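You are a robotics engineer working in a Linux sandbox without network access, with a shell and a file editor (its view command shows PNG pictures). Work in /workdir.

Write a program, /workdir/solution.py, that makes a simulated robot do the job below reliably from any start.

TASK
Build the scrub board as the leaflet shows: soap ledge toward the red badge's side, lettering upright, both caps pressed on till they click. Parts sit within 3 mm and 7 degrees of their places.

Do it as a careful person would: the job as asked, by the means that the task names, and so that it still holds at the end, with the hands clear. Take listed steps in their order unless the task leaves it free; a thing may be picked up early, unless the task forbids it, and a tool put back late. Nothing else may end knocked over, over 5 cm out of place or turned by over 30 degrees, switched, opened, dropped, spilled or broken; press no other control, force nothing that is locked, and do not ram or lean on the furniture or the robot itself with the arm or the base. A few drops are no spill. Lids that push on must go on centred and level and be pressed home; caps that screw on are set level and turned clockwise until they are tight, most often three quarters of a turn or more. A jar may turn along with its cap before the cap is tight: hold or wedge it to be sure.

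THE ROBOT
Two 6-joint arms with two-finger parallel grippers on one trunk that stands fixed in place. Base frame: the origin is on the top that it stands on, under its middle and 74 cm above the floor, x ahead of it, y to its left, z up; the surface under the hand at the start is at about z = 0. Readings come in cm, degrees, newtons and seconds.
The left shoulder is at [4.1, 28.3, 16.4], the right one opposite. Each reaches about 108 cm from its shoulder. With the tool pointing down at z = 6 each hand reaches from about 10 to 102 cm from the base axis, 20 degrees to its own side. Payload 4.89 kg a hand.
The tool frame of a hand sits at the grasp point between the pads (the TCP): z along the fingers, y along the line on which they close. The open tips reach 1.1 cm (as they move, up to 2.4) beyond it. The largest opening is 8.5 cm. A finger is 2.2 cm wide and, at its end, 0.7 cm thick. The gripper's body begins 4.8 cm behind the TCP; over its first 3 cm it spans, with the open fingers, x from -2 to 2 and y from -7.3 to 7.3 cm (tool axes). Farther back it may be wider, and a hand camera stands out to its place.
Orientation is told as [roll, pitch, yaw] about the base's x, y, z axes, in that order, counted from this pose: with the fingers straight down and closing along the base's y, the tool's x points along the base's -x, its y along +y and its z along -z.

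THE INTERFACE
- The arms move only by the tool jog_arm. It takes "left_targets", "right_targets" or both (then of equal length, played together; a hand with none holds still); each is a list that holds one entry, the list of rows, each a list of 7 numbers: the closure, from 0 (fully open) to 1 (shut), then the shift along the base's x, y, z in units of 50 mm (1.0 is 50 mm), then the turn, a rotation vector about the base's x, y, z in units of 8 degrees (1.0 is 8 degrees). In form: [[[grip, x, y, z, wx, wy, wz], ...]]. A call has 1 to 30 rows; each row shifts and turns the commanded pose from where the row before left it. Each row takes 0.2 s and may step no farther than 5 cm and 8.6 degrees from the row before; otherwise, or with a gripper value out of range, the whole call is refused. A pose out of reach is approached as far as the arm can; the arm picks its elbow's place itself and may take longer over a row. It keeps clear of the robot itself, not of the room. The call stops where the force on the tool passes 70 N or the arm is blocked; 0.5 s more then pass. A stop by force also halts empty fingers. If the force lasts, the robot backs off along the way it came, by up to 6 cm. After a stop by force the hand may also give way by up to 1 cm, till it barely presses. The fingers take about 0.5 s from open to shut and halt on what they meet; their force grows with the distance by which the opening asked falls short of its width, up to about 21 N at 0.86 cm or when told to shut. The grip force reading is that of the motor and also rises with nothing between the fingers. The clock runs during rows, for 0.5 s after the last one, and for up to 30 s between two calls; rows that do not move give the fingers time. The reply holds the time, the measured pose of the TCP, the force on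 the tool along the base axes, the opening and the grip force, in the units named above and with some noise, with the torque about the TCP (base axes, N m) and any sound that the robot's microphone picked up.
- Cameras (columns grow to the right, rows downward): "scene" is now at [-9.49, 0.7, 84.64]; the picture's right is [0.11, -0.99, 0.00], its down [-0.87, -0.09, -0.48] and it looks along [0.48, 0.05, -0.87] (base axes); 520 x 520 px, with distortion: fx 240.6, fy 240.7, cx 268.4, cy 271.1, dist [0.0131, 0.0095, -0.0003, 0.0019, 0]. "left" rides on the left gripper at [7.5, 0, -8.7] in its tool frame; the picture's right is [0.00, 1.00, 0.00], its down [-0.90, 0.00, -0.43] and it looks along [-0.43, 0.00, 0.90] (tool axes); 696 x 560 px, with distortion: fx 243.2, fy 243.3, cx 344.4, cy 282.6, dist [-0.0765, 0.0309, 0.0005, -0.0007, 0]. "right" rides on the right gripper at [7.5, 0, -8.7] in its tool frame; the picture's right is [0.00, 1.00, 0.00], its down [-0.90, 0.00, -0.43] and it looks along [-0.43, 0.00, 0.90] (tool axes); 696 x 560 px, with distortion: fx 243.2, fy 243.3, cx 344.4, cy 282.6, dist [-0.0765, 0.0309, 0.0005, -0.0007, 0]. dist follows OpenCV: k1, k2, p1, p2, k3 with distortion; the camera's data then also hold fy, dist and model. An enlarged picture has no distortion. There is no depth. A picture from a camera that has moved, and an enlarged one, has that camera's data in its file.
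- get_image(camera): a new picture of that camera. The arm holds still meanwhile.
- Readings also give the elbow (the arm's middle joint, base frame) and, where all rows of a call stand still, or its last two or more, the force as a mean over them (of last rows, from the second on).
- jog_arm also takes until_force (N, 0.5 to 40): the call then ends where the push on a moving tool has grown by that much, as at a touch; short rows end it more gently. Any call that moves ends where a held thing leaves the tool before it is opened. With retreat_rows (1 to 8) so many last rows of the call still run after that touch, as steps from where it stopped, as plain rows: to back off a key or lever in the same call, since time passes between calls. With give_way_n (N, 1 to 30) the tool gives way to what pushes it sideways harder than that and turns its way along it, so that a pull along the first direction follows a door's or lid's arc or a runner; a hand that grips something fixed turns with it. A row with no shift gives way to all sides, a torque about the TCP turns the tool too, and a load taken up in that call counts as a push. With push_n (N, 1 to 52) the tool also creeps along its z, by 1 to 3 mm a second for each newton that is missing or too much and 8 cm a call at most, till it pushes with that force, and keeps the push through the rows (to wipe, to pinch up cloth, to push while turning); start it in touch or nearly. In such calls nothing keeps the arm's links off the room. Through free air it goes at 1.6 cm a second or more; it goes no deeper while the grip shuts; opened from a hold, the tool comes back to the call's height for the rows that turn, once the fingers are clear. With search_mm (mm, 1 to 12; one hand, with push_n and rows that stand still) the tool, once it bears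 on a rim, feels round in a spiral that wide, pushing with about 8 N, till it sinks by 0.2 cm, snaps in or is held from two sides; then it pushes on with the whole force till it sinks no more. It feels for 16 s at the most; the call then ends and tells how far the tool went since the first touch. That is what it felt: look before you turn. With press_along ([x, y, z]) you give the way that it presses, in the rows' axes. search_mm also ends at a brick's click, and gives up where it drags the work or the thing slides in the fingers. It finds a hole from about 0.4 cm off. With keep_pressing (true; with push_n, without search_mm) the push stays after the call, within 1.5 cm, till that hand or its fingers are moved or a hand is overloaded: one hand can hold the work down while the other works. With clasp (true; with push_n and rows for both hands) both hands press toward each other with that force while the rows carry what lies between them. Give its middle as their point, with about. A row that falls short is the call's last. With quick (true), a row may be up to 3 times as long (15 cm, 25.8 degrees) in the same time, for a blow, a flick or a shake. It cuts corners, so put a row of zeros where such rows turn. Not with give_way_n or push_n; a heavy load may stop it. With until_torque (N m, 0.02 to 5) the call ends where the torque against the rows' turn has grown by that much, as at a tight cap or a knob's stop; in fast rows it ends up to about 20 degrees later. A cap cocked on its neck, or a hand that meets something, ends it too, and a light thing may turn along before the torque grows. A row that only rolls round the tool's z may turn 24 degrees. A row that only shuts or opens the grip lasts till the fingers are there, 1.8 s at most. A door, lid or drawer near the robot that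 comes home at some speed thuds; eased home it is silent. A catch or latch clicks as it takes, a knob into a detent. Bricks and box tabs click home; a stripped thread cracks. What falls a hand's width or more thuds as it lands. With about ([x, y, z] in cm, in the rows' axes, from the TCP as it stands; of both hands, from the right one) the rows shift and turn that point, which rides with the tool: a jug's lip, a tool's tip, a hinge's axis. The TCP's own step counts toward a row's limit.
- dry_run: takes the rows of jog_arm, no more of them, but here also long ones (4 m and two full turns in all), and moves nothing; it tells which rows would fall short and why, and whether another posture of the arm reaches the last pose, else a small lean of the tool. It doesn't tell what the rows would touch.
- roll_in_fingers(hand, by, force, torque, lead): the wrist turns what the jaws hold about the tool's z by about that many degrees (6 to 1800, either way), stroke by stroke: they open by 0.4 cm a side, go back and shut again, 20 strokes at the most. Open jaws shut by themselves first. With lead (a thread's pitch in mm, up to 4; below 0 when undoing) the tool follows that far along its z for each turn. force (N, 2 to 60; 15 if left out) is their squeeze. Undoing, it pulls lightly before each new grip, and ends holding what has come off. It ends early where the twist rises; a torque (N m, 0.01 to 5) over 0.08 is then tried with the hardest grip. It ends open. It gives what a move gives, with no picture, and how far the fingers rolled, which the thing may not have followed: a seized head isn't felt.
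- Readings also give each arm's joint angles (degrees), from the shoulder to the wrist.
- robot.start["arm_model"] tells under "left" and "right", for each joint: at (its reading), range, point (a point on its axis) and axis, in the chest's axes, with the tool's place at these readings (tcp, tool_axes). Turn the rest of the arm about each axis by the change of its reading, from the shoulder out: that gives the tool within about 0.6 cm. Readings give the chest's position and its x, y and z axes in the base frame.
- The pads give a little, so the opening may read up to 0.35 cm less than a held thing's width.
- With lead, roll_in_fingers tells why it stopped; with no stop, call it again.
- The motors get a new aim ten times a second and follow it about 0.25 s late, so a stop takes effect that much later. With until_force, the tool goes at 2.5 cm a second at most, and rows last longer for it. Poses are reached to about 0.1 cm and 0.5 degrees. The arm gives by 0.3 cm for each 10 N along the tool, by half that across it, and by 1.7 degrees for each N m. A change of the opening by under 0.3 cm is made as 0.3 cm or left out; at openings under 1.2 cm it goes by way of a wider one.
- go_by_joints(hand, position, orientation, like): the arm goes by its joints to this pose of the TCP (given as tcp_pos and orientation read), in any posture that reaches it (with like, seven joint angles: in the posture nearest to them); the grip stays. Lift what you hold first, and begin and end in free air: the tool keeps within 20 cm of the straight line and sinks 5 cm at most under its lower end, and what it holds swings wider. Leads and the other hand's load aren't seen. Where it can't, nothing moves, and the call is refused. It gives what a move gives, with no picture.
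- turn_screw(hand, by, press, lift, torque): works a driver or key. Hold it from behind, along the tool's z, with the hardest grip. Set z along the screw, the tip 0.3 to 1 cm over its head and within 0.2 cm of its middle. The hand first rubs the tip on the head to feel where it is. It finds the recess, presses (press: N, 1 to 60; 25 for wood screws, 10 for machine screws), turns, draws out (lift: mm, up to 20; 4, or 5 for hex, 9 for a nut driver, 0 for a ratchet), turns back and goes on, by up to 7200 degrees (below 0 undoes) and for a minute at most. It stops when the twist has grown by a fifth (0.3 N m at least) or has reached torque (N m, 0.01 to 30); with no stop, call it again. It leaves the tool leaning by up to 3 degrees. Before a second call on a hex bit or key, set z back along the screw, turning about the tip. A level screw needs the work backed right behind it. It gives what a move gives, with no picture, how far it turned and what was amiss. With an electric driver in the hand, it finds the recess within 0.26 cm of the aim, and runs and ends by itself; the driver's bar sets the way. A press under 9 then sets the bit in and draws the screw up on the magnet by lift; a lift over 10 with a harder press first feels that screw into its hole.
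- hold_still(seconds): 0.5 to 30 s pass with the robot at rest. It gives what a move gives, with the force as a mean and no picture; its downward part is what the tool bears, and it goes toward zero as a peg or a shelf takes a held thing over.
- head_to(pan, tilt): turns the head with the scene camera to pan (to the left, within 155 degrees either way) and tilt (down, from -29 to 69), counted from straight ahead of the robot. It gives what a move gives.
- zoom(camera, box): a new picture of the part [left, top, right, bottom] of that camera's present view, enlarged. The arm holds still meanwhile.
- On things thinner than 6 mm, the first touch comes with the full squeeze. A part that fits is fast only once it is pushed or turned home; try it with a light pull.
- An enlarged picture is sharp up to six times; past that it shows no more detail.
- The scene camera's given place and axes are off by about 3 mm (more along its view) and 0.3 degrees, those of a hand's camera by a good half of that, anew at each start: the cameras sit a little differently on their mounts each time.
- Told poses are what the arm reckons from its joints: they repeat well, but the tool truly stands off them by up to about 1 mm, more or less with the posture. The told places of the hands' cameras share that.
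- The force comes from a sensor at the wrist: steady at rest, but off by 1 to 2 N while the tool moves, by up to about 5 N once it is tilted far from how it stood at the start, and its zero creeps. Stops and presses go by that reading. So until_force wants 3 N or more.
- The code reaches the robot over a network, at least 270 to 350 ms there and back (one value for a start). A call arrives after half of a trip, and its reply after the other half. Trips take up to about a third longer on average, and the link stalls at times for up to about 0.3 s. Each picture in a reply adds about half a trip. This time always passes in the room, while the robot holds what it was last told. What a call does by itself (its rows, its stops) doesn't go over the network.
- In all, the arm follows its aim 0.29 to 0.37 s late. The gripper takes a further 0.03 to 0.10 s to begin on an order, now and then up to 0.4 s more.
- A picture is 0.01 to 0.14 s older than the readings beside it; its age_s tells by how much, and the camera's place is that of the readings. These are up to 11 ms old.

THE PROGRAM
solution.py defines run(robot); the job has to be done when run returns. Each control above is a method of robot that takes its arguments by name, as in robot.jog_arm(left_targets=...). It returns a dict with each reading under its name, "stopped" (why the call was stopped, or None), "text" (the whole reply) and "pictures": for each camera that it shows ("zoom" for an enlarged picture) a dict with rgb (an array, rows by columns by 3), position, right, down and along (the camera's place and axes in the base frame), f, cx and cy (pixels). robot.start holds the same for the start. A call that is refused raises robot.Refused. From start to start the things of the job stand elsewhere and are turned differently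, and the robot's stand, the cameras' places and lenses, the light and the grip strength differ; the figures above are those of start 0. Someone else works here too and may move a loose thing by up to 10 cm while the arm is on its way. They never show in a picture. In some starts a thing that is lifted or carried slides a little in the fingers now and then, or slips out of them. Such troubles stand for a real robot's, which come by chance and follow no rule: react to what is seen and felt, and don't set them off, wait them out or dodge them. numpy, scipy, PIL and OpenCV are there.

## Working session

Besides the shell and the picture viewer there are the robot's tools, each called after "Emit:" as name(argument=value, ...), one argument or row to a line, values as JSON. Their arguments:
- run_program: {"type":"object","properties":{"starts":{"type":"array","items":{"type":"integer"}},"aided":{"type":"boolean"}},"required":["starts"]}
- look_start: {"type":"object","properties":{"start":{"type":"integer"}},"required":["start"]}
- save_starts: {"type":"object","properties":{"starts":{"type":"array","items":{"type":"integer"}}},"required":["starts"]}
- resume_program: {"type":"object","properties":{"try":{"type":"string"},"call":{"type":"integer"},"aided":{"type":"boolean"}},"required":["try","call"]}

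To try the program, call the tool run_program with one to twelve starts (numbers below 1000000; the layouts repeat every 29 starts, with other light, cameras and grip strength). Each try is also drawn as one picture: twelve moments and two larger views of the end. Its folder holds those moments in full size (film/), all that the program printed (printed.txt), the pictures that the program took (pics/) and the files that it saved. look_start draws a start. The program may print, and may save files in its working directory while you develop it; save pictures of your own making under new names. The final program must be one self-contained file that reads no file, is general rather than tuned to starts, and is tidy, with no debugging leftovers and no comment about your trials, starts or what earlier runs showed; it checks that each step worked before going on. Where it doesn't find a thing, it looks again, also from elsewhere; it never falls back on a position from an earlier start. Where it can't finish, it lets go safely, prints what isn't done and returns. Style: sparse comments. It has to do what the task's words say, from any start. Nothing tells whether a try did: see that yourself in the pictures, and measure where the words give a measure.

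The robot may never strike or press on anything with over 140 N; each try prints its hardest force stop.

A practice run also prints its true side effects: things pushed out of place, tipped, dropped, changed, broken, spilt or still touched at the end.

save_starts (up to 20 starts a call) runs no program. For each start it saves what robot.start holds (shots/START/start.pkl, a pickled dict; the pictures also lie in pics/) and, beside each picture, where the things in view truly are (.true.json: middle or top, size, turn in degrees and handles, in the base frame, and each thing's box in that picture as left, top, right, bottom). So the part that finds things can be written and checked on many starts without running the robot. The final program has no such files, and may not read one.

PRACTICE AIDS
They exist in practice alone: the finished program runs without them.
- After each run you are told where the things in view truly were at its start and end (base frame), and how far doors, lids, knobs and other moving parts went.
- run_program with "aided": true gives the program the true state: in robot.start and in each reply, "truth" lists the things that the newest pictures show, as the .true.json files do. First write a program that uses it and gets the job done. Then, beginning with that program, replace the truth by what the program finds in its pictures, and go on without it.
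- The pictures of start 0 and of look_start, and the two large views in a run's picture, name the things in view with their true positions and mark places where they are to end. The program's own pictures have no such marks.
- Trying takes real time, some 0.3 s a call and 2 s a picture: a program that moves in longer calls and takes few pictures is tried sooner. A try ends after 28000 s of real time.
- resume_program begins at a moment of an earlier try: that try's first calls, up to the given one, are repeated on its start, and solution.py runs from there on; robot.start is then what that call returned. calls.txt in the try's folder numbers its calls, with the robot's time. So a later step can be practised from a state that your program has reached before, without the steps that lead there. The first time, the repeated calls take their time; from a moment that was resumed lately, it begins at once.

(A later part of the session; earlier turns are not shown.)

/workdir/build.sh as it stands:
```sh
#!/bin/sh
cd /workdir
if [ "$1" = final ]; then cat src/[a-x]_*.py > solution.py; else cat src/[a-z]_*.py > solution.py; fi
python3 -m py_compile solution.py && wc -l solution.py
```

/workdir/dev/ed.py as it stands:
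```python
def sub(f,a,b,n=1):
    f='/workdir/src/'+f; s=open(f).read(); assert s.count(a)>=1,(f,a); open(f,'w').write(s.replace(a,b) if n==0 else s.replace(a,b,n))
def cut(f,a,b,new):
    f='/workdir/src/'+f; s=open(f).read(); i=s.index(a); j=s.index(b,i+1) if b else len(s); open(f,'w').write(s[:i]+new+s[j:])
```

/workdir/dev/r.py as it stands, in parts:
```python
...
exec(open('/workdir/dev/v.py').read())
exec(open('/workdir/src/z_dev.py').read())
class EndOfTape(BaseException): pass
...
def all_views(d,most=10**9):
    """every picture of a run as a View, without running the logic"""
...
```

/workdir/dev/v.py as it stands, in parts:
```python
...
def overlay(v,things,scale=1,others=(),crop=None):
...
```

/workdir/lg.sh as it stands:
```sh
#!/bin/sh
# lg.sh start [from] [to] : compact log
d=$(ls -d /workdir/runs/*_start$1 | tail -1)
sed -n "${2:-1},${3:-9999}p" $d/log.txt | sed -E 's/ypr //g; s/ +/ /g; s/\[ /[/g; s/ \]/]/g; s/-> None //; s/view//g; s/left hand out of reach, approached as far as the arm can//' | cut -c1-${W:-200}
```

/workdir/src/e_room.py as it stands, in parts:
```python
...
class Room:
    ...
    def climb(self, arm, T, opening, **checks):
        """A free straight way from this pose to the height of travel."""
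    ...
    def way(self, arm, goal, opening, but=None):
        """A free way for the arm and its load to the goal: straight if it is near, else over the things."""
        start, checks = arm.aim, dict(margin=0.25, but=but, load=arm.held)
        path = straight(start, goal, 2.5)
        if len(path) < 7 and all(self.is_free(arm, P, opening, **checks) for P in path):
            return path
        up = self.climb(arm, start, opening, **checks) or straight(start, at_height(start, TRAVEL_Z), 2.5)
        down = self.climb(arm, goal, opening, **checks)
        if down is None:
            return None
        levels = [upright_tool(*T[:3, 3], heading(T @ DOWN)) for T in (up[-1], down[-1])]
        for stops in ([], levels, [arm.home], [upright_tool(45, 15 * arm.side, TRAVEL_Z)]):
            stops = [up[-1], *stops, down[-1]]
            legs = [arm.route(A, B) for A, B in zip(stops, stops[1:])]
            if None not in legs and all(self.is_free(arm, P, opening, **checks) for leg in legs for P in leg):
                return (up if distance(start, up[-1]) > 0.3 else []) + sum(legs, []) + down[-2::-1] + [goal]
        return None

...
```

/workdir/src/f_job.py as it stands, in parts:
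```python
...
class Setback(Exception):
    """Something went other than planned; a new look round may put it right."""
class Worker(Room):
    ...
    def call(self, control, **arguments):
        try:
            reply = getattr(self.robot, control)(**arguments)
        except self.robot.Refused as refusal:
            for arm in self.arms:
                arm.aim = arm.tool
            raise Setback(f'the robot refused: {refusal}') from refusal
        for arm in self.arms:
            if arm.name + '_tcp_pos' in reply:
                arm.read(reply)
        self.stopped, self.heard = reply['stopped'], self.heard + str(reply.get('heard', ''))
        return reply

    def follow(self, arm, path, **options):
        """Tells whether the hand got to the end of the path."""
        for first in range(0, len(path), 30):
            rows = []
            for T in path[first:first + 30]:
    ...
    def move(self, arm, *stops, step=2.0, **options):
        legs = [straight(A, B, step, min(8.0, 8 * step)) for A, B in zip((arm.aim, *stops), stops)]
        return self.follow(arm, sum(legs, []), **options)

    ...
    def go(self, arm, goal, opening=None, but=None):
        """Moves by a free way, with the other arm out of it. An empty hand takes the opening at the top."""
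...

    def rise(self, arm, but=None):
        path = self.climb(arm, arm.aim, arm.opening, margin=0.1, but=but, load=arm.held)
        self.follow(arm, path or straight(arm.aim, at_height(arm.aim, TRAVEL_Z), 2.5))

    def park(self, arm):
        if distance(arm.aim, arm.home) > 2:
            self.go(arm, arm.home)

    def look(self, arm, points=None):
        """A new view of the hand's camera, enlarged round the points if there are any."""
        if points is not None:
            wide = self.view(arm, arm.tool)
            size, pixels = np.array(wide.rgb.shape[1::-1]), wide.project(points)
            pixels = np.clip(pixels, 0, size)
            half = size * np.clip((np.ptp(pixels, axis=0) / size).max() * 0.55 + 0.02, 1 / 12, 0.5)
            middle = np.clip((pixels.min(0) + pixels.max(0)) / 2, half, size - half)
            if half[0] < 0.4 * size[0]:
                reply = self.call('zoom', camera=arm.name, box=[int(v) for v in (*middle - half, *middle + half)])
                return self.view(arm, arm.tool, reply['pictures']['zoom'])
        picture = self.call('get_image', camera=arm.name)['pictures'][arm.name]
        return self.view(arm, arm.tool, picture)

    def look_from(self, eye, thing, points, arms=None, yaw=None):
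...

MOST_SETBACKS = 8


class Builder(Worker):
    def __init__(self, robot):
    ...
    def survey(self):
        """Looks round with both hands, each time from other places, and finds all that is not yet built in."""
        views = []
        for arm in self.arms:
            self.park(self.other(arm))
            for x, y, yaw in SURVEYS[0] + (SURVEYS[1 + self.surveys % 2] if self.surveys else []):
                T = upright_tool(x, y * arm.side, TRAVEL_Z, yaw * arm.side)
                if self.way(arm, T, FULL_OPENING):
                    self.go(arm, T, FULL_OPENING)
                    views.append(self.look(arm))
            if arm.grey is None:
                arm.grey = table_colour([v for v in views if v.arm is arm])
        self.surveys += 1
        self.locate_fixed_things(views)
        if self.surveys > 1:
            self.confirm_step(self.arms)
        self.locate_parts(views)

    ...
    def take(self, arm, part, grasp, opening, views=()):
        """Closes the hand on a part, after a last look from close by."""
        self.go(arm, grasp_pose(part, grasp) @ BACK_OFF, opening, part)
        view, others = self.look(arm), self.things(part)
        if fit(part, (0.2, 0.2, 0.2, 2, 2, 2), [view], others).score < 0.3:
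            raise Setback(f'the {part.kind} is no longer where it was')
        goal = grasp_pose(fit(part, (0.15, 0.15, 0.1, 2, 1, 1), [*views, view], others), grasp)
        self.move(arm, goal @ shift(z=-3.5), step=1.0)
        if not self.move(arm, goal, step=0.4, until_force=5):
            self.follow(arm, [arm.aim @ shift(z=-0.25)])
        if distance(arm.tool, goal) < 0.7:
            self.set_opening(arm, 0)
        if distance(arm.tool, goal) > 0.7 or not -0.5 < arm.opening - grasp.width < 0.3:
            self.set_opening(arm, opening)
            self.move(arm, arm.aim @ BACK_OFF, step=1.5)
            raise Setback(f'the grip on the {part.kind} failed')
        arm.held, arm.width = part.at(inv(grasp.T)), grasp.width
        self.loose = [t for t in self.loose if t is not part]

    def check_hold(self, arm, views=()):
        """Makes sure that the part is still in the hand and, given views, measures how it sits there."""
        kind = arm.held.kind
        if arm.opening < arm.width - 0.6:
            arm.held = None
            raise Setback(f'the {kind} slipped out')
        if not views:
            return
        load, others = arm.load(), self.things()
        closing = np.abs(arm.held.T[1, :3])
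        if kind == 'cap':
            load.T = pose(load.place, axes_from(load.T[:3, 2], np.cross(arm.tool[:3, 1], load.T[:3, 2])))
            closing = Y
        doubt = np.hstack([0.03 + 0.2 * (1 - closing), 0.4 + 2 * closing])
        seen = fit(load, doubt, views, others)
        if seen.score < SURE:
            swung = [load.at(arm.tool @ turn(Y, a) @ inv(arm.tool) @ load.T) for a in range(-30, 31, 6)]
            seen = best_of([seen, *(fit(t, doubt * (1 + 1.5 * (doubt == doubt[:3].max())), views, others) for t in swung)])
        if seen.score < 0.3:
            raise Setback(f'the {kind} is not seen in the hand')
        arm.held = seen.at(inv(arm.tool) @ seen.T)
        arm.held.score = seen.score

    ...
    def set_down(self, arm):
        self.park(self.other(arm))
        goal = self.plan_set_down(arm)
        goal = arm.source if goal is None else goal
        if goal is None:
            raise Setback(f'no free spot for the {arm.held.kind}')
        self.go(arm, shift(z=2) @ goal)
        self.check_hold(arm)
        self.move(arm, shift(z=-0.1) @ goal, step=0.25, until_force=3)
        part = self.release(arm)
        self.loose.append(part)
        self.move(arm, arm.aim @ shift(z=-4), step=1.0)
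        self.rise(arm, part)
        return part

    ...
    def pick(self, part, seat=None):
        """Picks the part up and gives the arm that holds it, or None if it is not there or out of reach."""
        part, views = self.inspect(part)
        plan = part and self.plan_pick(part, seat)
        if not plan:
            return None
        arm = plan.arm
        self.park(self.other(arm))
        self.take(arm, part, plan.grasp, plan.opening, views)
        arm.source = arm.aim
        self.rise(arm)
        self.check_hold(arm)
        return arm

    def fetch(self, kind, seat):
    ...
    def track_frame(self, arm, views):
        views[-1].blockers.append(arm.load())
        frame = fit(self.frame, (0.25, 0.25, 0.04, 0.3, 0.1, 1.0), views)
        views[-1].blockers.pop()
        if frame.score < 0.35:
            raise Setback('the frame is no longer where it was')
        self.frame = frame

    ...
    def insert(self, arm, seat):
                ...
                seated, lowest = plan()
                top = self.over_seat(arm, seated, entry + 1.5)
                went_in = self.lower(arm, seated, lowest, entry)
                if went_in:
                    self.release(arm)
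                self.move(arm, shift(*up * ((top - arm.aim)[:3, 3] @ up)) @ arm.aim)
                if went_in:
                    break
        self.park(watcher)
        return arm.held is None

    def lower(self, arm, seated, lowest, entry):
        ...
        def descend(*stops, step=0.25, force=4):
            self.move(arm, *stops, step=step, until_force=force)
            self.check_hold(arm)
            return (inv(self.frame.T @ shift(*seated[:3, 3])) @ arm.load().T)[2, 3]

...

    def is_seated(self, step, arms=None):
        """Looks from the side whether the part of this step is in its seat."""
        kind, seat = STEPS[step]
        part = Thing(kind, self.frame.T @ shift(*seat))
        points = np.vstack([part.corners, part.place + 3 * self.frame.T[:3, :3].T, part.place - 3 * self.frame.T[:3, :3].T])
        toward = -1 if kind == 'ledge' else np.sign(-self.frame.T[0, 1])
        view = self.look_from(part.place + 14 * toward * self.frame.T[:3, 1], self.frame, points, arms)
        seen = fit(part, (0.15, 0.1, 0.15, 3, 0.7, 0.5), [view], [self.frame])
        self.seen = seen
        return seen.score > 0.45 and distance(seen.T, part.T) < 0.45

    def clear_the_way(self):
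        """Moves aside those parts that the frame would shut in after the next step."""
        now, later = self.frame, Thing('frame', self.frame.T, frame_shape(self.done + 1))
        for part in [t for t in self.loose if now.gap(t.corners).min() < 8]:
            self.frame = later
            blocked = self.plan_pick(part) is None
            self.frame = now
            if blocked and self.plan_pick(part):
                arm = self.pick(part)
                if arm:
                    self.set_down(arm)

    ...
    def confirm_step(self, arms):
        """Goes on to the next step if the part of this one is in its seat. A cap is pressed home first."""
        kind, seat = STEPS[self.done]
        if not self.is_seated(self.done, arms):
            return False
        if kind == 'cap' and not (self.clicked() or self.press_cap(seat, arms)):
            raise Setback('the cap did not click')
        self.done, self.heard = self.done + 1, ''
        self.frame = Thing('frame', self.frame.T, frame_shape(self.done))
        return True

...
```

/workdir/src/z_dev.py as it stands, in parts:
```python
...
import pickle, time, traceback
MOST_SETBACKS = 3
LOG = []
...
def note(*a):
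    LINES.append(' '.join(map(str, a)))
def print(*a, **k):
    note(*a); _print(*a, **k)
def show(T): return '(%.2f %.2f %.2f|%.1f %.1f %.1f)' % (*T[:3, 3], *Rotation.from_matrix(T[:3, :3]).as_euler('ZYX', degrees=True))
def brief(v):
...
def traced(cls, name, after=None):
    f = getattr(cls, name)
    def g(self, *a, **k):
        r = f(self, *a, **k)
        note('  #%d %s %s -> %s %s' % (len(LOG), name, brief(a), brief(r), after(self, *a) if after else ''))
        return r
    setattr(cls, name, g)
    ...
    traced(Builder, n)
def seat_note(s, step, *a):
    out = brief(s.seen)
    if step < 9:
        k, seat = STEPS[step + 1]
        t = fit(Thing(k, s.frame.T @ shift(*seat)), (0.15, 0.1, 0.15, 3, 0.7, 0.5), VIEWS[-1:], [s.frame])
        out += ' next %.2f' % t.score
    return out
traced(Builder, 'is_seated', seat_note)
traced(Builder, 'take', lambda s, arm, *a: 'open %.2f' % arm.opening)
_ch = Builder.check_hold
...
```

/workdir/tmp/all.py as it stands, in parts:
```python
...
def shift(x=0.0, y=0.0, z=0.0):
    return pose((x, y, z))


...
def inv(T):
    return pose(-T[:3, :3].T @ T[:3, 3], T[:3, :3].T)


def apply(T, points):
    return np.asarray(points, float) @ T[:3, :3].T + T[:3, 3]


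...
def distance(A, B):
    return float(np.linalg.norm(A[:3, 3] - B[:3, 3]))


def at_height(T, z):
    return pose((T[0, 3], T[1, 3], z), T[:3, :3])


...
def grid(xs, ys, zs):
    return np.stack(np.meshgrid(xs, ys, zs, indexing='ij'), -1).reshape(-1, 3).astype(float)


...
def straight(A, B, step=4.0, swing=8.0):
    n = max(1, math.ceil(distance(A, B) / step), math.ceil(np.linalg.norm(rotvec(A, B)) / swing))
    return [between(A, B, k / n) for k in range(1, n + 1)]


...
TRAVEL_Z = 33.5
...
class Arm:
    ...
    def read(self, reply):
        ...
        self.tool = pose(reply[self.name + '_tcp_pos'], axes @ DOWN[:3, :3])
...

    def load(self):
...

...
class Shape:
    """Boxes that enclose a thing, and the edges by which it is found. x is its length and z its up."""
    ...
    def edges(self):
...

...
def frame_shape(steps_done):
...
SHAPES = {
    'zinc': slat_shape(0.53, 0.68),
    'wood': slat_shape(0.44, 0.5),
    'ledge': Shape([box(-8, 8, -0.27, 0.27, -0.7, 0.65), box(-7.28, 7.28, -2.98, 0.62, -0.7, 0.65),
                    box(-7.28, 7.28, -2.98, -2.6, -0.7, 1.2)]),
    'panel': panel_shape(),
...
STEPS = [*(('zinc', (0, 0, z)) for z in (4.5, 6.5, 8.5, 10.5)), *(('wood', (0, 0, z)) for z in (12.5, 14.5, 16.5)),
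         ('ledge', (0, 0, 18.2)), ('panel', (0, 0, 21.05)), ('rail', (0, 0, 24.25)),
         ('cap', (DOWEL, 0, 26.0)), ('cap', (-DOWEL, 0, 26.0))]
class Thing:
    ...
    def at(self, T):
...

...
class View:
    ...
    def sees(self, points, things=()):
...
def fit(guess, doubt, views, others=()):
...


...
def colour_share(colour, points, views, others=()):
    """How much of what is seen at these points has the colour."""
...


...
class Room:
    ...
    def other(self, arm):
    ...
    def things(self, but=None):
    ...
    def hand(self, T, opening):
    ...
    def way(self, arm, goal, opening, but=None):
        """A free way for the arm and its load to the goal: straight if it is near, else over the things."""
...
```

View /workdir/start0/pics/000_scene.png

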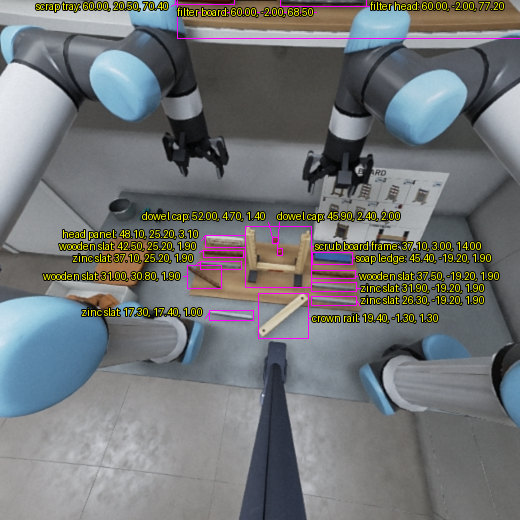

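```bash
cd /workdir && time python3 tmp/s2.py; ls tmp | head -80; cat tmp/s1.py
```

```text
('ledge', False) 7/1 35/0 37/0 56/0
('ledge', True) 52/10 60/10 60/10 63/10
('panel', False) 7/0 8/3 12/2 15/3
('panel', True) 70/9 79/5 80/10 87/7
('rail', False) 14/2 26/0 28/0 38/0
('rail', True) 65/4 70/1 71/10 71/5
('wood', False) 8/0 9/0 9/0 9/0 10/0 15/0 17/0 17/0 18/0 25/0 25/0 27/0 29/0 29/0 30/0 30/0 30/0 31/0
('wood', True) 54/9 55/9 56/8 57/9 59/9 60/8 60/9 60/9 61/9 63/9 66/9 67/9 69/9 75/9 75/9
('zinc', False) 5/0 6/1 6/0 7/1 8/0 9/0 9/0 9/1 9/0 9/1 10/1 10/0 11/0 11/1 12/0 16/1 27/1 27/1 28/1 29/1 29/1 29/1 30/1 30/1 32/1 33/1
('zinc', True) 15/6 49/0 50/0 50/0 54/10 55/10 57/10 57/10 58/10 60/10 60/10 60/10 61/10 62/10 64/10 64/10 64/10 65/10 65/10 67/10 67/10 67/10 69/10 69/10 70/10 70/10 72/10 73/10 74/10 74/9 74/10 79/10 80/10
a.png
all.py
b.png
bounds.pkl
c.png
d.png
e1.py
g1.py
g2.py
g3.py
g4.py
o.png
o1.pkl
o1.py
o1.txt
o2.py
o2.txt
o3.py
p1.py
p2.py
p3.py
p4.py
p5.py
probes.pkl
prof
q.py
s1.py
s100.png
s101.png
s2.py
seat.pkl
src_old
t1.py
t2.py
t3.py
t4.py
t5.py
t6.py
truth13.json
truth14.json
truth15.json
truth16.json
truth17.json
truth18.json
truth19.json
truth20.json
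truth21.json
truth22.json
truth23.json
truth24.json
var.png
exec(open('/workdir/dev/r.py').read())
import re
def parse(s):
    v=[float(x) for x in re.split(r'[ |]+',s.strip('()'))]
    return pose(v[:3],Rotation.from_euler('ZYX',v[3:],degrees=True).as_matrix())
data=[]
for st in (204,208,231,211,205,206,215):
    d=rundir(st); L=pickle.load(open(d+'/log.pkl','rb')); R,V=all_views(d); F=None
    for l in open(d+'/log.txt'):
        m=re.search(r' F [\d.]+ (\(.*?\))',l)
        if m: F=parse(m[1])
        m=re.match(r'\s*#(\d+) is_seated \[(\d+)',l)
        if m:
            v=next(v for v in V if v.call==int(m[1])-1); tr=L[v.call][2]['truth']
            n=max([k+1 for k,(kind,seat) in enumerate(STEPS) if any(KIND.get(t['name']) not in(None,'frame') and np.linalg.norm(Thing(kind,F@shift(*seat)).place-t['centre'])<0.9 for t in tr)],default=0)
            data.append((st,int(m[2]),n,F,v))
    del V
pickle.dump(data,open('tmp/seat.pkl','wb'))
real	0m4.246s
user	0m7.844s
sys	0m0.247s
```

```bash
cd /workdir && cat > tmp/s3.py <<'EOF'
exec(open('/workdir/dev/r.py').read())
data=pickle.load(open('tmp/seat.pkl','rb'))
ims=[]
for st,step,n,F,v in data:
    k=n-1
    if not 0<=k<4: continue
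    kind,seat=STEPS[k]; sh=SHAPES[kind]
    frame=fit(Thing('frame',F,frame_shape(k+1)),(0.12,0.12,0.05,0.2,0.1,0.4),[v]); frame=Thing('frame',frame.T,frame_shape(k))
    e=sh.edges; top=Shape(marks=[e[(abs(e[:,3])>0.9)&(e[:,2]>0.3)]],filling=sh.solid)
    seen=fit(Thing(kind,frame.T@shift(*seat),top),(0.01,0.05,0.07,1,0.2,0.2),[v],[frame])
    pts=apply(seen.T,grid(np.linspace(-6,6,13),[0],[sh.bounds[1,2]]))
    c=colour_share(kind,pts,[v],[frame])
    if seen.score<0.56 or len(ims)<1:
        print(st,step,n,seen.score,c,v.sees(pts,[frame]).mean(),apply(inv(F),v.eye))
        ims.append(overlay(v,[seen],others=[frame]))
print(len(ims))
ims=[cv2.resize(i,(560,450)) for i in ims[:6]]
while len(ims)<6: ims.append(ims[0]*0)
cv2.imwrite('tmp/a.png',np.vstack([np.hstack(ims[:3]),np.hstack(ims[3:])])[...,::-1])
EOF
python3 tmp/s3.py
```

```text
204 0 1 0.7442493697505428 0.9933167695999146 1.0 [  0.01 -13.83  41.52]
211 3 3 0.5563504490303953 1.0 1.0 [  0.13 -14.12  41.38]
211 3 4 0.54704990443261 1.0 1.0 [ -0.01 -14.01  41.44]
206 4 4 0.5035514352324463 0.0 1.0 [  0.09 -14.02  41.52]
206 4 4 0.499270696124378 0.0 1.0 [  0.03 -14.    41.4 ]
215 3 3 0.15351115578953065 0.6135456562042236 1.0 [ -1.09 -14.59  41.39]
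215 4 4 0.5018369803193499 0.0 1.0 [  0.03 -14.07  41.28]
7
```

View /workdir/tmp/a.png

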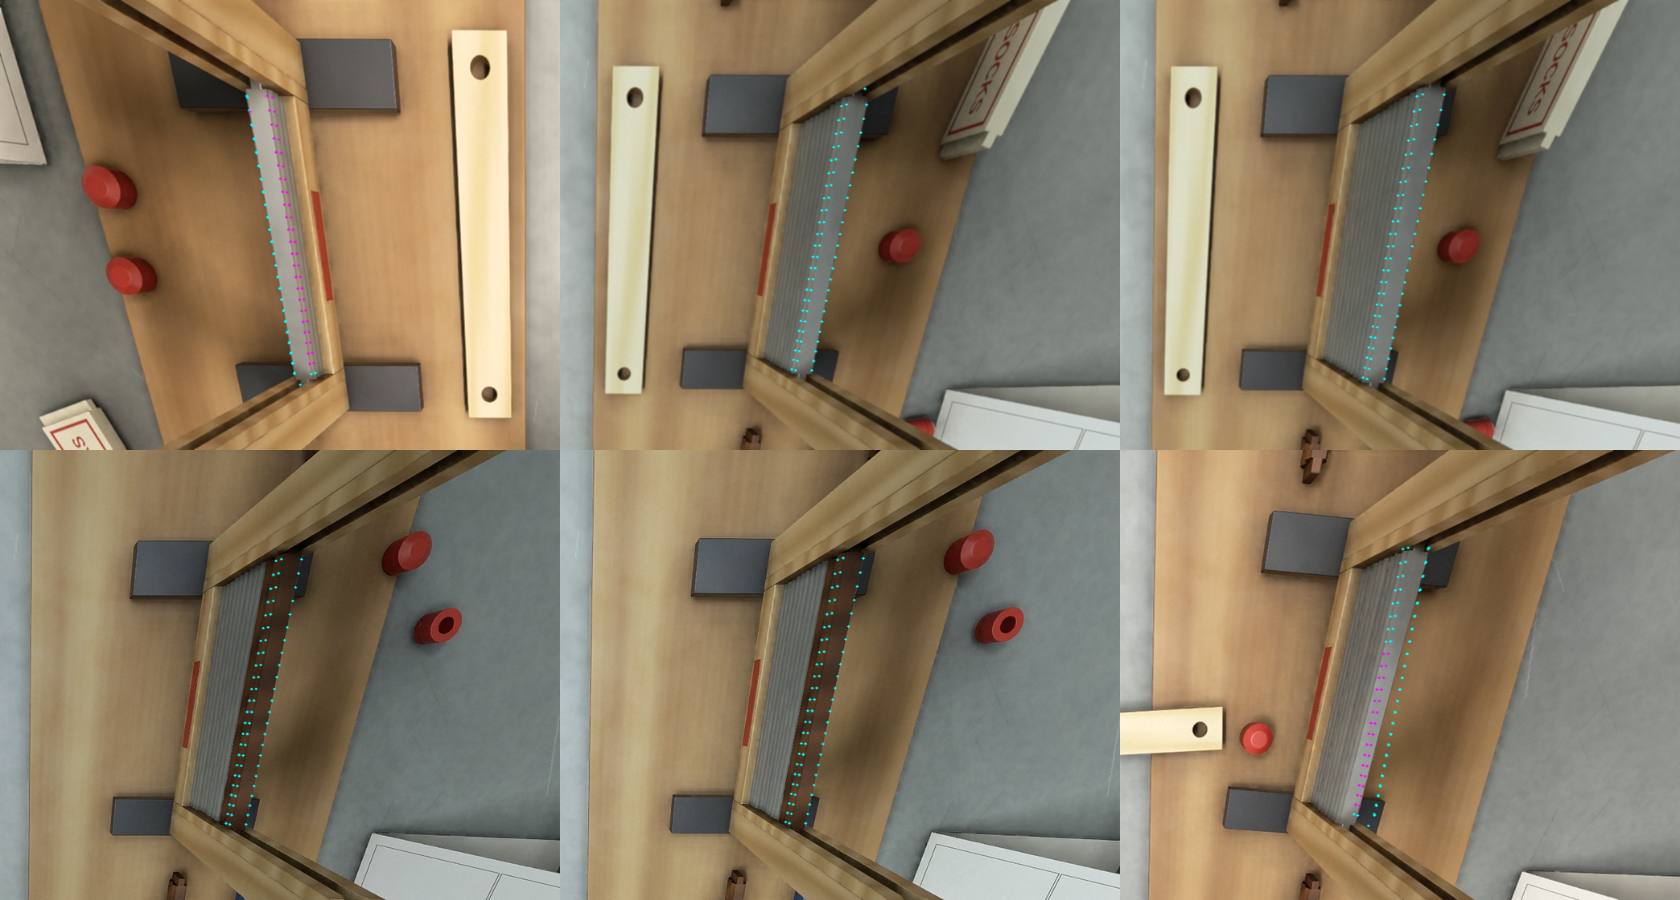

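```bash
cd /workdir && cat > tmp/q.py <<'EOF'
import pickle,glob
for d in sorted(glob.glob('runs/017*')):
    L=pickle.load(open(d+'/log.pkl','rb'))
    for i,(n,a,r) in enumerate(L):
        if r.get('stopped') and 'force on the tool changed' not in r['stopped']:
            print(d[-3:],i,r['stopped'][:150],r['left_grip_width'],r['right_grip_width'],r.get('heard'),list(a)[0],[r[h+'_tcp_pos'] for h in('left','right') if h+'_targets' in a])
EOF
python3 tmp/q.py; for s in 205 206 211 215; do echo == $s; grep -E "^Step" runs/017_start$s/log.txt; done
```

```text
205 176 stopped in row 7 (left hand): the held thing left the tool; the commanded pose is now the measured one 0.0 8.51 None left_targets [[37.21, 27.89, 18.47]]
211 95 stopped in row 6 (left hand): the held thing left the tool; the commanded pose is now the measured one 0.0 2.9 None left_targets [[37.01, 22.88, 18.03]]
211 395 stopped in row 5 (left hand): the held thing left the tool; the commanded pose is now the measured one 0.0 5.25 thud left_targets [[42.67, -6.48, 33.54]]
215 124 stopped in row 21 (left hand): the held thing left the tool; the commanded pose is now the measured one 0.0 2.93 thud left_targets [[24.44, 32.92, 33.55]]
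== 205
Step 2: the grip on the zinc failed.
Step 3: the zinc is not in its seat.
Step 4: the zinc slipped out.
== 206
Step 4: the zinc is no longer where it was.
Step 5: the wood is not in its seat.
Step 6: the wood is not in its seat.
== 211
Step 3: the zinc slipped out.
Step 4: the zinc is not in its seat.
Step 11: the left arm was stopped: stopped in row 5 (left hand): the held thing left the tool; the commanded pose is now the measured one.
== 215
Step 4: the left arm was stopped: stopped in row 21 (left hand): the held thing left the tool; the commanded pose is now the measured one.
Step 4: the zinc slipped out.
Step 5: the wood is not in its seat.
```

```bash
cd /workdir && cat > tmp/e1.py <<'EOF'
exec(open('dev/ed.py').read())
F='f_job.py'
sub(F,"""        self.stopped, self.heard = reply['stopped'], self.heard + str(reply.get('heard', ''))
        return reply
""","""        self.stopped, self.heard = reply['stopped'], self.heard + str(reply.get('heard', ''))
        for arm in self.arms:
            if arm.held and arm.opening < arm.width - 0.6:
                kind, arm.held, arm.aim = arm.held.kind, None, arm.tool
                raise Setback(f'the {kind} slipped out')
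        return reply
""")
cut(F,"    def park(self, arm):","    def look(self",'''    def park(self, arm, alone=False):
        """Takes the arm home; the other one first if that is in its way."""
        if distance(arm.aim, arm.home) > 2:
            if not alone and not self.way(arm, arm.home, arm.opening):
                self.park(self.other(arm), True)
            self.go(arm, arm.home)

''')
cut(F,"    def check_hold(self, arm, views=()):","        load, others = arm.load(), self.things()",'''    def check_hold(self, arm, views):
        """Measures how the part sits in the hand."""
        kind = arm.held.kind
''')
sub(F,"""        self.go(arm, shift(z=2) @ goal)
        self.check_hold(arm)
""","""        self.go(arm, shift(z=2) @ goal)
""")
sub(F,"""        self.rise(arm)
        self.check_hold(arm)
        return arm
""","""        self.rise(arm)
        return arm
""")
sub(F,"""            self.move(arm, *stops, step=step, until_force=force)
            self.check_hold(arm)
""","""            self.move(arm, *stops, step=step, until_force=force)
""")
sub(F,"""        self.park(watcher)
        return arm.held is None
""","""        return arm.held is None
""")
cut(F,"    def is_seated(self, step, arms=None):","    def clear_the_way",'''    def is_seated(self, arms):
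        """Looks from the side, and in doubt from the other side too, whether the part of this step is in its seat."""
        kind, seat = STEPS[self.done]
        part = Thing(kind, self.frame.T @ shift(*seat))
        points = np.vstack([part.corners, apply(part.T, 3 * np.vstack([np.eye(3), -np.eye(3)]))])
        near = -1 if kind == 'ledge' else np.sign(-self.frame.T[0, 1])
        for side in (near, -near):
            view = self.look_from(part.place + 14 * side * self.frame.T[:3, 1], self.frame, points, arms)
            frame = fit(Thing('frame', self.frame.T, frame_shape(self.done + 1)), FRAME_DRIFT, [view])
            if shows_seated(view, self.frame.at(frame.T), kind, seat):
                return True
        return False

''')
sub(F,"if not self.is_seated(self.done, arms):","if not self.is_seated(arms):")
sub(F,"frame = fit(self.frame, (0.25, 0.25, 0.04, 0.3, 0.1, 1.0), views)","frame = fit(self.frame, FRAME_DRIFT, views)")
sub(F,"""

MOST_SETBACKS = 8
""","""FRAME_DRIFT = (0.25, 0.25, 0.04, 0.3, 0.1, 1.0)
MOST_SETBACKS = 20
""")
sub(F,"""        for arm in self.arms:
            if arm.held:
                self.rise(arm)
                self.set_down(arm)
""","""        for arm in self.arms:
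            self.rise(arm)
        for arm in self.arms:
            if arm.held:
                self.set_down(arm)
""")
sub(F,"""        if self.surveys > 1:
            self.confirm_step(self.arms)
""","""        while self.surveys > 1 and self.done < len(STEPS) and self.confirm_step(self.arms):
            pass
""")
sub(F,"[view], others).score < 0.3:","[view], others).score < 0.42:")
open('src/d_find.py','a').write('''

def shows_seated(view, frame, kind, seat):
    """Whether the view shows the top of such a part at this seat, by its edges and its colour."""
    shape = SHAPES[kind]
    if kind == 'cap':
        seen = fit(Thing(kind, frame.T @ shift(*seat)), (0.1, 0.1, 0.15, 2, 2, 0.01), [view], [frame])
    else:
        upper = shape.edges[(abs(shape.edges[:, 3]) > 0.9) & (shape.edges[:, 2] > 0.3)]
        seen = Thing(kind, frame.T @ shift(*seat), Shape(marks=[upper], filling=shape.solid))
        seen = fit(seen, (0.01, 0.05, 0.07, 1, 0.2, 0.2), [view], [frame])
    top = apply(seen.T, grid(np.linspace(-0.7, 0.7, 13), [0], [1]) * shape.bounds[1])
    coloured = kind in ('panel', 'rail') or colour_share(kind, top, [view], [frame]) > 0.5
    return coloured and seen.score > 0.45
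''')
D='z_dev.py'
cut(D,"def seat_note","traced(Builder, 'take'",'''traced(Builder, 'is_seated')
_fit = fit
FITS = []
def fit(*a, **k):
    t = _fit(*a, **k); FITS.append(t); del FITS[:-4]; return t
_ss = shows_seated
def shows_seated(view, frame, kind, seat):
    r = _ss(view, frame, kind, seat)
    note('  #%d seated? %s %s F %s -> %s' % (len(LOG), brief(view), brief(FITS[-1]), brief(FITS[-2])[6:], r))
    return r
''')
sub(D,"'open %.2f' % arm.opening)","'open %.2f last %.2f' % (arm.opening, FITS[-2].score))")
sub(D,"def check_hold(self, arm, views=()):","def check_hold(self, arm, views):")
sub(D,"traced(Builder, 'is_seated')\n","")
sub(D,"MOST_SETBACKS = 3","MOST_SETBACKS = 7")
EOF
python3 tmp/e1.py && ./build.sh && grep -n "last\|take" runs/017_start204/log.txt | head -5
```

```text
1678 solution.py
18:  #40 take [right, zinc 0.76 (26.30 -9.13 1.76|89.9 -0.1 -0.4), G[(2.30 0.00 1.95|180.0 0.0 180.0) w1.3 c0.0], 3.30, [view13, view14]] -> None open 1.28
27:  #66 take [left, zinc 0.67 (37.15 35.29 1.81|90.1 -0.0 -0.7), G[(-2.30 0.00 1.95|-0.0 0.0 180.0) w1.3 c0.0], 3.30, [view22, view23]] -> None open 1.28
35:  #92 take [right, zinc 0.74 (31.89 -9.14 1.81|89.9 -0.1 -0.6), G[(2.30 0.00 1.95|180.0 0.0 180.0) w1.3 c0.0], 3.30, [view31, view32]] -> None open 1.31
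43:  #118 take [left, zinc 0.67 (24.77 41.80 1.89|105.8 0.1 -0.1), G[(-3.55 0.00 2.17|-0.0 -30.0 180.0) w1.3 c4.3], 3.30, [view40, view41]] -> None open 1.31
52:  #143 take [left, wood 0.75 (42.59 35.25 1.90|90.0 0.0 -0.0), G[(2.30 0.00 1.95|180.0 0.0 180.0) w1.3 c0.0], 3.30, [view49, view50]] -> None open 1.28
```

```bash
cd /workdir && cat > tmp/e1.py <<'EOF'
exec(open('dev/ed.py').read())
F='f_job.py'
cut(F,"    def rise(self, arm, but=None):","    def park(self",'''    def rise(self, arm, but=None):
        if arm.aim[2, 3] < TRAVEL_Z - 1:
            path = self.climb(arm, arm.aim, arm.opening, margin=0.1, but=but, load=arm.held)
            self.follow(arm, path or straight(arm.aim, at_height(arm.aim, TRAVEL_Z), 2.5))

''')
sub('e_room.py',"or straight(start, at_height(start, TRAVEL_Z), 2.5)","or straight(start, at_height(start, max(start[2, 3], TRAVEL_Z)), 2.5)")
EOF
python3 tmp/e1.py && ./build.sh && cat > tmp/s3.py <<'EOF'
exec(open('/workdir/dev/r.py').read())
data=pickle.load(open('tmp/seat.pkl','rb'))
res=collections.defaultdict(list)
for st,step,n,F,v in data:
    for k in (n-1,n):
        if not 0<=k<12: continue
        kind,seat=STEPS[k]
        frame=fit(Thing('frame',F,frame_shape(k+1)),FRAME_DRIFT,[v])
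        r=shows_seated(v,Thing('frame',frame.T,frame_shape(k)),kind,seat)
        res[kind,k<n].append((FITS[-1].score,r))
for k in sorted(res): print(k,' '.join('%d%s'%(a*100,'+' if b else '-') for a,b in sorted(res[k])))
EOF
python3 tmp/s3.py
```

```text
1679 solution.py
('cap', False) 0- 0- 0- 28- 30- 32- 34-
('cap', True) 30- 55+ 57+ 58+ 71+ 75+
('ledge', False) 8- 36- 37- 55-
('ledge', True) 52+ 60+ 61+ 62+
('panel', False) 7- 8- 12- 14-
('panel', True) 70+ 79+ 80+ 87+
('rail', False) 12- 26- 28- 37-
('rail', True) 66+ 70+ 72+ 72+
('wood', False) 7- 8- 9- 10- 10- 14- 16- 18- 19- 24- 25- 26- 27- 29- 29- 30- 30- 31-
('wood', True) 56+ 57+ 57+ 57+ 59+ 59+ 60+ 60+ 61+ 63+ 66+ 67+ 69+ 75+ 75+
('zinc', False) 5- 6- 6- 7- 7- 8- 9- 9- 9- 9- 10- 10- 11- 11- 12- 16- 17- 27- 28- 28- 29- 29- 29- 29- 30- 31-
('zinc', True) 9- 34- 49- 50- 54+ 57+ 57+ 59+ 60+ 60+ 60+ 61+ 63+ 64+ 64+ 64+ 65+ 66+ 66+ 67+ 67+ 69+ 70+ 70+ 70+ 72+ 73+ 74+ 74+ 74+ 77+ 79+ 80+
```

```bash
cd /workdir && cat > tmp/s4.py <<'EOF'
exec(open('/workdir/dev/r.py').read())
data=pickle.load(open('tmp/seat.pkl','rb'))
ims=[]
for st,step,n,F,v in data:
    k=n-1
    if not 0<=k<12: continue
    kind,seat=STEPS[k]
    frame=fit(Thing('frame',F,frame_shape(k+1)),FRAME_DRIFT,[v])
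    r=shows_seated(v,Thing('frame',frame.T,frame_shape(k)),kind,seat)
    if FITS[-1].score<0.4:
        print(st,step,n,brief(frame),show(F),brief(FITS[-1]))
        ims.append(overlay(v,[frame]))
cv2.imwrite('tmp/a.png',np.hstack([cv2.resize(i,(620,500)) for i in ims])[...,::-1])
EOF
python3 tmp/s4.py; W=220 ./lg.sh 215 36 75
```

```text
208 10 11 frame 0.71 (28.12 1.06 0.87|2.9 0.1 -0.2) (28.10 1.25 0.87|2.4 0.1 -0.1) cap 0.31 (37.29 1.62 26.84|2.9 -0.5 -0.2)
215 3 3 frame 0.38 (35.99 4.20 0.85|-92.1 0.3 0.1) (36.18 4.44 0.87|-90.7 0.3 -0.1) zinc 0.10 (36.00 4.15 9.36|-92.0 0.2 0.1)
215 4 4 frame 0.56 (35.61 4.21 0.92|-95.6 0.1 0.1) (35.57 4.30 0.90|-94.7 0.0 0.0) zinc 0.34 (35.52 4.20 11.29|-95.6 0.1 -0.0)
 #91 take [left, zinc 0.73 (36.53 26.55 1.85|89.3 -0.1 -0.4), G[(-2.73 0.00 2.75|-0.0 -10.0 180.0) w1.3 c3.9], 2.60, [31, 32]] open 1.33
 #94 hold [34] zinc 0.71 (2.23 0.02 3.29|-0.2 -11.6 -179.9) F 0.76 (36.23 4.36 0.84|-90.8 0.1 0.0)
 #95 lookout [left, (36.14 1.47 29.15|89.0 -11.7 179.8), [0, 0, 8.50]] -> (28.44 -19.18 33.50|180.0 0.0 180.0) 
 #98 hold [35, 36] zinc 0.58 (2.20 0.05 3.41|-0.3 -10.8 180.0) F 0.77 (36.23 4.35 0.85|-90.8 0.1 0.0)
 #101 hold [37, 38] zinc 0.61 (2.18 0.02 3.30|-0.2 -10.0 179.9) F 0.77 (36.23 4.35 0.85|-90.8 0.1 0.0)
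 #102 lower [left, (0.00 0.00 8.50|180.0 0.0 0.0), 8.10, 16.75] -> True 
 #107 is_seated [2, [left]] -> True zinc 0.73 (36.32 4.35 9.40|-90.8 0.1 1.1) next 0.45
 #111 inspect [zinc 0.65 (17.03 30.41 1.46|23.3 -3.4 -2.4)] -> [zinc 0.69 (17.03 30.43 1.45|23.2 -3.5 -2.2), [40, 41]] 
 #116 take [left, zinc 0.69 (17.03 30.43 1.45|23.2 -3.5 -2.2), G[(7.67 0.00 2.04|180.0 -42.0 180.0) w1.3 c10.5], 3.30, [40, 41]] open 1.28
 #119 hold [43] zinc 0.46 (4.95 0.01 5.99|179.9 36.6 179.9) F 0.75 (36.20 4.41 0.85|-90.6 0.2 -0.1)
 #120 lookout [left, (36.16 -3.24 28.26|89.5 -36.7 179.9), [0, 0, 10.50]] -> (22.45 -31.19 33.50|180.0 0.0 180.0) 
 #123 hold [44, 45] zinc 0.44 (7.29 0.02 2.63|-179.9 14.9 -179.9) F 0.77 (36.18 4.44 0.87|-90.7 0.3 -0.1)
 #124 plan_set_down [left] 
 #124 t=328 stopped in row 21 (left hand): the held thing left the tool | ['heard: thud'] | z 33.55 F [-0.3, 1.2, 1.5]
Step 4: the left arm was stopped: stopped in row 21 (left hand): the held thing left the tool; the commanded pose is now the measured one.
 #126 plan_set_down [left] 
Step 4: the zinc slipped out.
 #171 study_frame [frame 0.73 (35.62 4.28 0.93|85.3 0.0 -0.0), [46, 47, 48, 49, 50, 51, 52, 53, 54, 55, 56, 57, 58, 59, 60, 61]] frame 0.00 (35.62 4.28 0.93|-94.7 -0.0 0.0)[[0.15 -0.03 -0.43 -0.08 0.05 -0.11], [-0.07 0.1
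 #173 is_seated [3, [left, right]] -> True zinc 0.52 (35.70 4.32 11.50|-94.6 0.3 -3.0) next 0.42
 #177 inspect [rail 0.59 (18.26 1.57 1.28|3.1 -3.4 -0.0)] -> [rail 0.71 (17.14 1.53 1.27|3.2 -3.0 -0.1), [68, 69]] 
 #177 survey [] 
 board 0.76 (36.23 4.27 0.00|-90.8 0.0 0.0)
 frame 0.00 (35.62 4.28 0.93|-94.7 -0.0 0.0)
 leaflet 0.91 (54.28 -31.01 0.47|-92.8 -0.2 -30.0)
 cap 0.98 (51.00 -15.75 1.50|0.0 0.0 0.0)
 cap 0.97 (30.75 1.50 1.50|0.0 0.0 0.0)
 ledge 0.85 (45.44 -18.09 1.55|-90.8 -0.0 0.5)
 wood 0.69 (41.81 26.43 1.82|89.3 0.0 0.2)
 wood 0.67 (36.20 -17.94 1.80|89.3 0.6 9.0)
 wood 0.66 (33.15 24.81 1.84|85.6 -0.0 -0.1)
 panel 0.80 (47.45 26.29 3.16|89.5 -0.0 0.2)
 rail 0.71 (17.14 1.53 1.27|3.2 -3.0 -0.1)
 #181 inspect [wood 0.66 (33.15 24.81 1.84|85.6 -0.0 -0.1)] -> [wood 0.71 (33.20 24.80 1.93|85.4 0.1 0.1), [70, 71]] 
 #186 take [left, wood 0.71 (33.20 24.80 1.93|85.4 0.1 0.1), G[(-2.30 0.00 1.95|-0.0 0.0 180.0) w1.3 c0.0], 3.30, [70, 71]] open 1.33
 #189 hold [73] wood 0.74 (2.30 -0.02 1.66|-0.1 0.4 -180.0) F 0.75 (35.57 4.31 0.91|-94.7 0.0 0.0)
 #190 lookout [left, (35.41 2.02 28.14|85.2 0.4 179.9), [0, 0, 12.50]] -> (28.02 -19.34 33.50|180.0 0.0 180.0) 
 #193 hold [74, 75] wood 0.64 (2.35 -0.02 1.95|-0.1 0.4 -180.0) F 0.75 (35.57 4.30 0.90|-94.7 0.0 -0.0)
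 #196 hold [76, 77] wood 0.66 (2.32 -0.03 1.86|-0.2 0.8 180.0) F 0.75 (35.57 4.30 0.90|-94.7 0.0 -0.0)
 #197 lower [left, (0.00 0.00 12.50|180.0 0.0 0.0), 1.50, 12.75] -> True 
 #202 is_seated [4, [left]] -> False wood 0.44 (35.66 4.32 13.39|-94.8 -0.1 2.7) next 0.43
```

View /workdir/tmp/a.png

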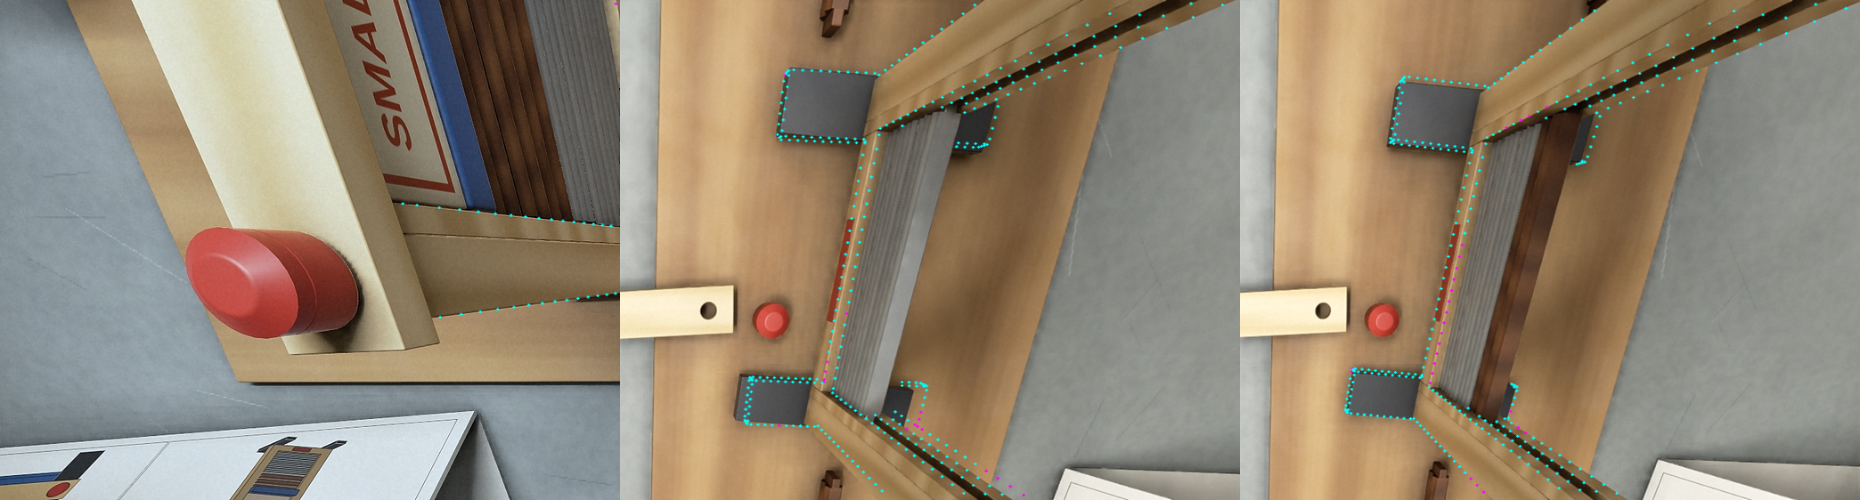

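```bash
cd /workdir && cat > tmp/e1.py <<'EOF'
exec(open('dev/ed.py').read())
F='f_job.py'
sub(F,"frame_shape(self.done + 1)), FRAME_DRIFT, [view])","frame_shape(self.done + 1)), (0.08, 0.1, 0.05, 0.2, 0.1, 0.4), [view])")
sub(F,"frame = fit(self.frame, FRAME_DRIFT, views)","frame = fit(self.frame, (0.25, 0.25, 0.04, 0.3, 0.1, 1.0), views)")
sub(F,"FRAME_DRIFT = (0.25, 0.25, 0.04, 0.3, 0.1, 1.0)\n","")
sub('d_find.py',"(0.1, 0.1, 0.15, 2, 2, 0.01)","(0.15, 0.15, 0.15, 2, 2, 0.01)")
EOF
python3 tmp/e1.py; sed -i 's/FRAME_DRIFT/(0.08, 0.1, 0.05, 0.2, 0.1, 0.4)/' tmp/s3.py; python3 tmp/s3.py; cat > tmp/s4.py <<'EOF'
exec(open('/workdir/dev/r.py').read())
R,V=all_views(215,47)
ims=[V[i].rgb for i in (41,42,43,44,45)]
ims.append(ims[0]*0)
ims=[cv2.resize(i,(620,500)) for i in ims]
cv2.imwrite('tmp/a.png',np.vstack([np.hstack(ims[:3]),np.hstack(ims[3:])])[...,::-1])
EOF
python3 tmp/s4.py
```

```text
('cap', False) 0- 0- 0- 26- 30- 38- 41-
('cap', True) 40- 48+ 54+ 59+ 67+ 76+
('ledge', False) 8- 35- 37- 55-
('ledge', True) 52+ 60+ 60+ 63+
('panel', False) 7- 10- 12- 15-
('panel', True) 69+ 79+ 80+ 87+
('rail', False) 13- 27- 30- 37-
('rail', True) 66+ 70+ 71+ 72+
('wood', False) 9- 9- 9- 9- 10- 12- 16- 17- 25- 26- 27- 29- 29- 29- 30- 30- 32- 37-
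('wood', True) 26- 55+ 56+ 57+ 57+ 59+ 59+ 59+ 62+ 63+ 63+ 67+ 68+ 75+ 75+
('zinc', False) 5- 6- 6- 7- 7- 8- 9- 10- 10- 10- 11- 11- 11- 12- 15- 15- 27- 28- 28- 28- 29- 29- 29- 29- 30- 32-
('zinc', True) 15- 49- 50- 50- 55+ 57+ 58+ 58+ 59+ 59+ 59+ 61+ 61+ 62+ 63+ 64+ 64+ 65+ 66+ 66+ 67+ 67+ 68+ 69+ 69+ 70+ 70+ 71+ 71+ 74+ 77+ 79+ 81+
```

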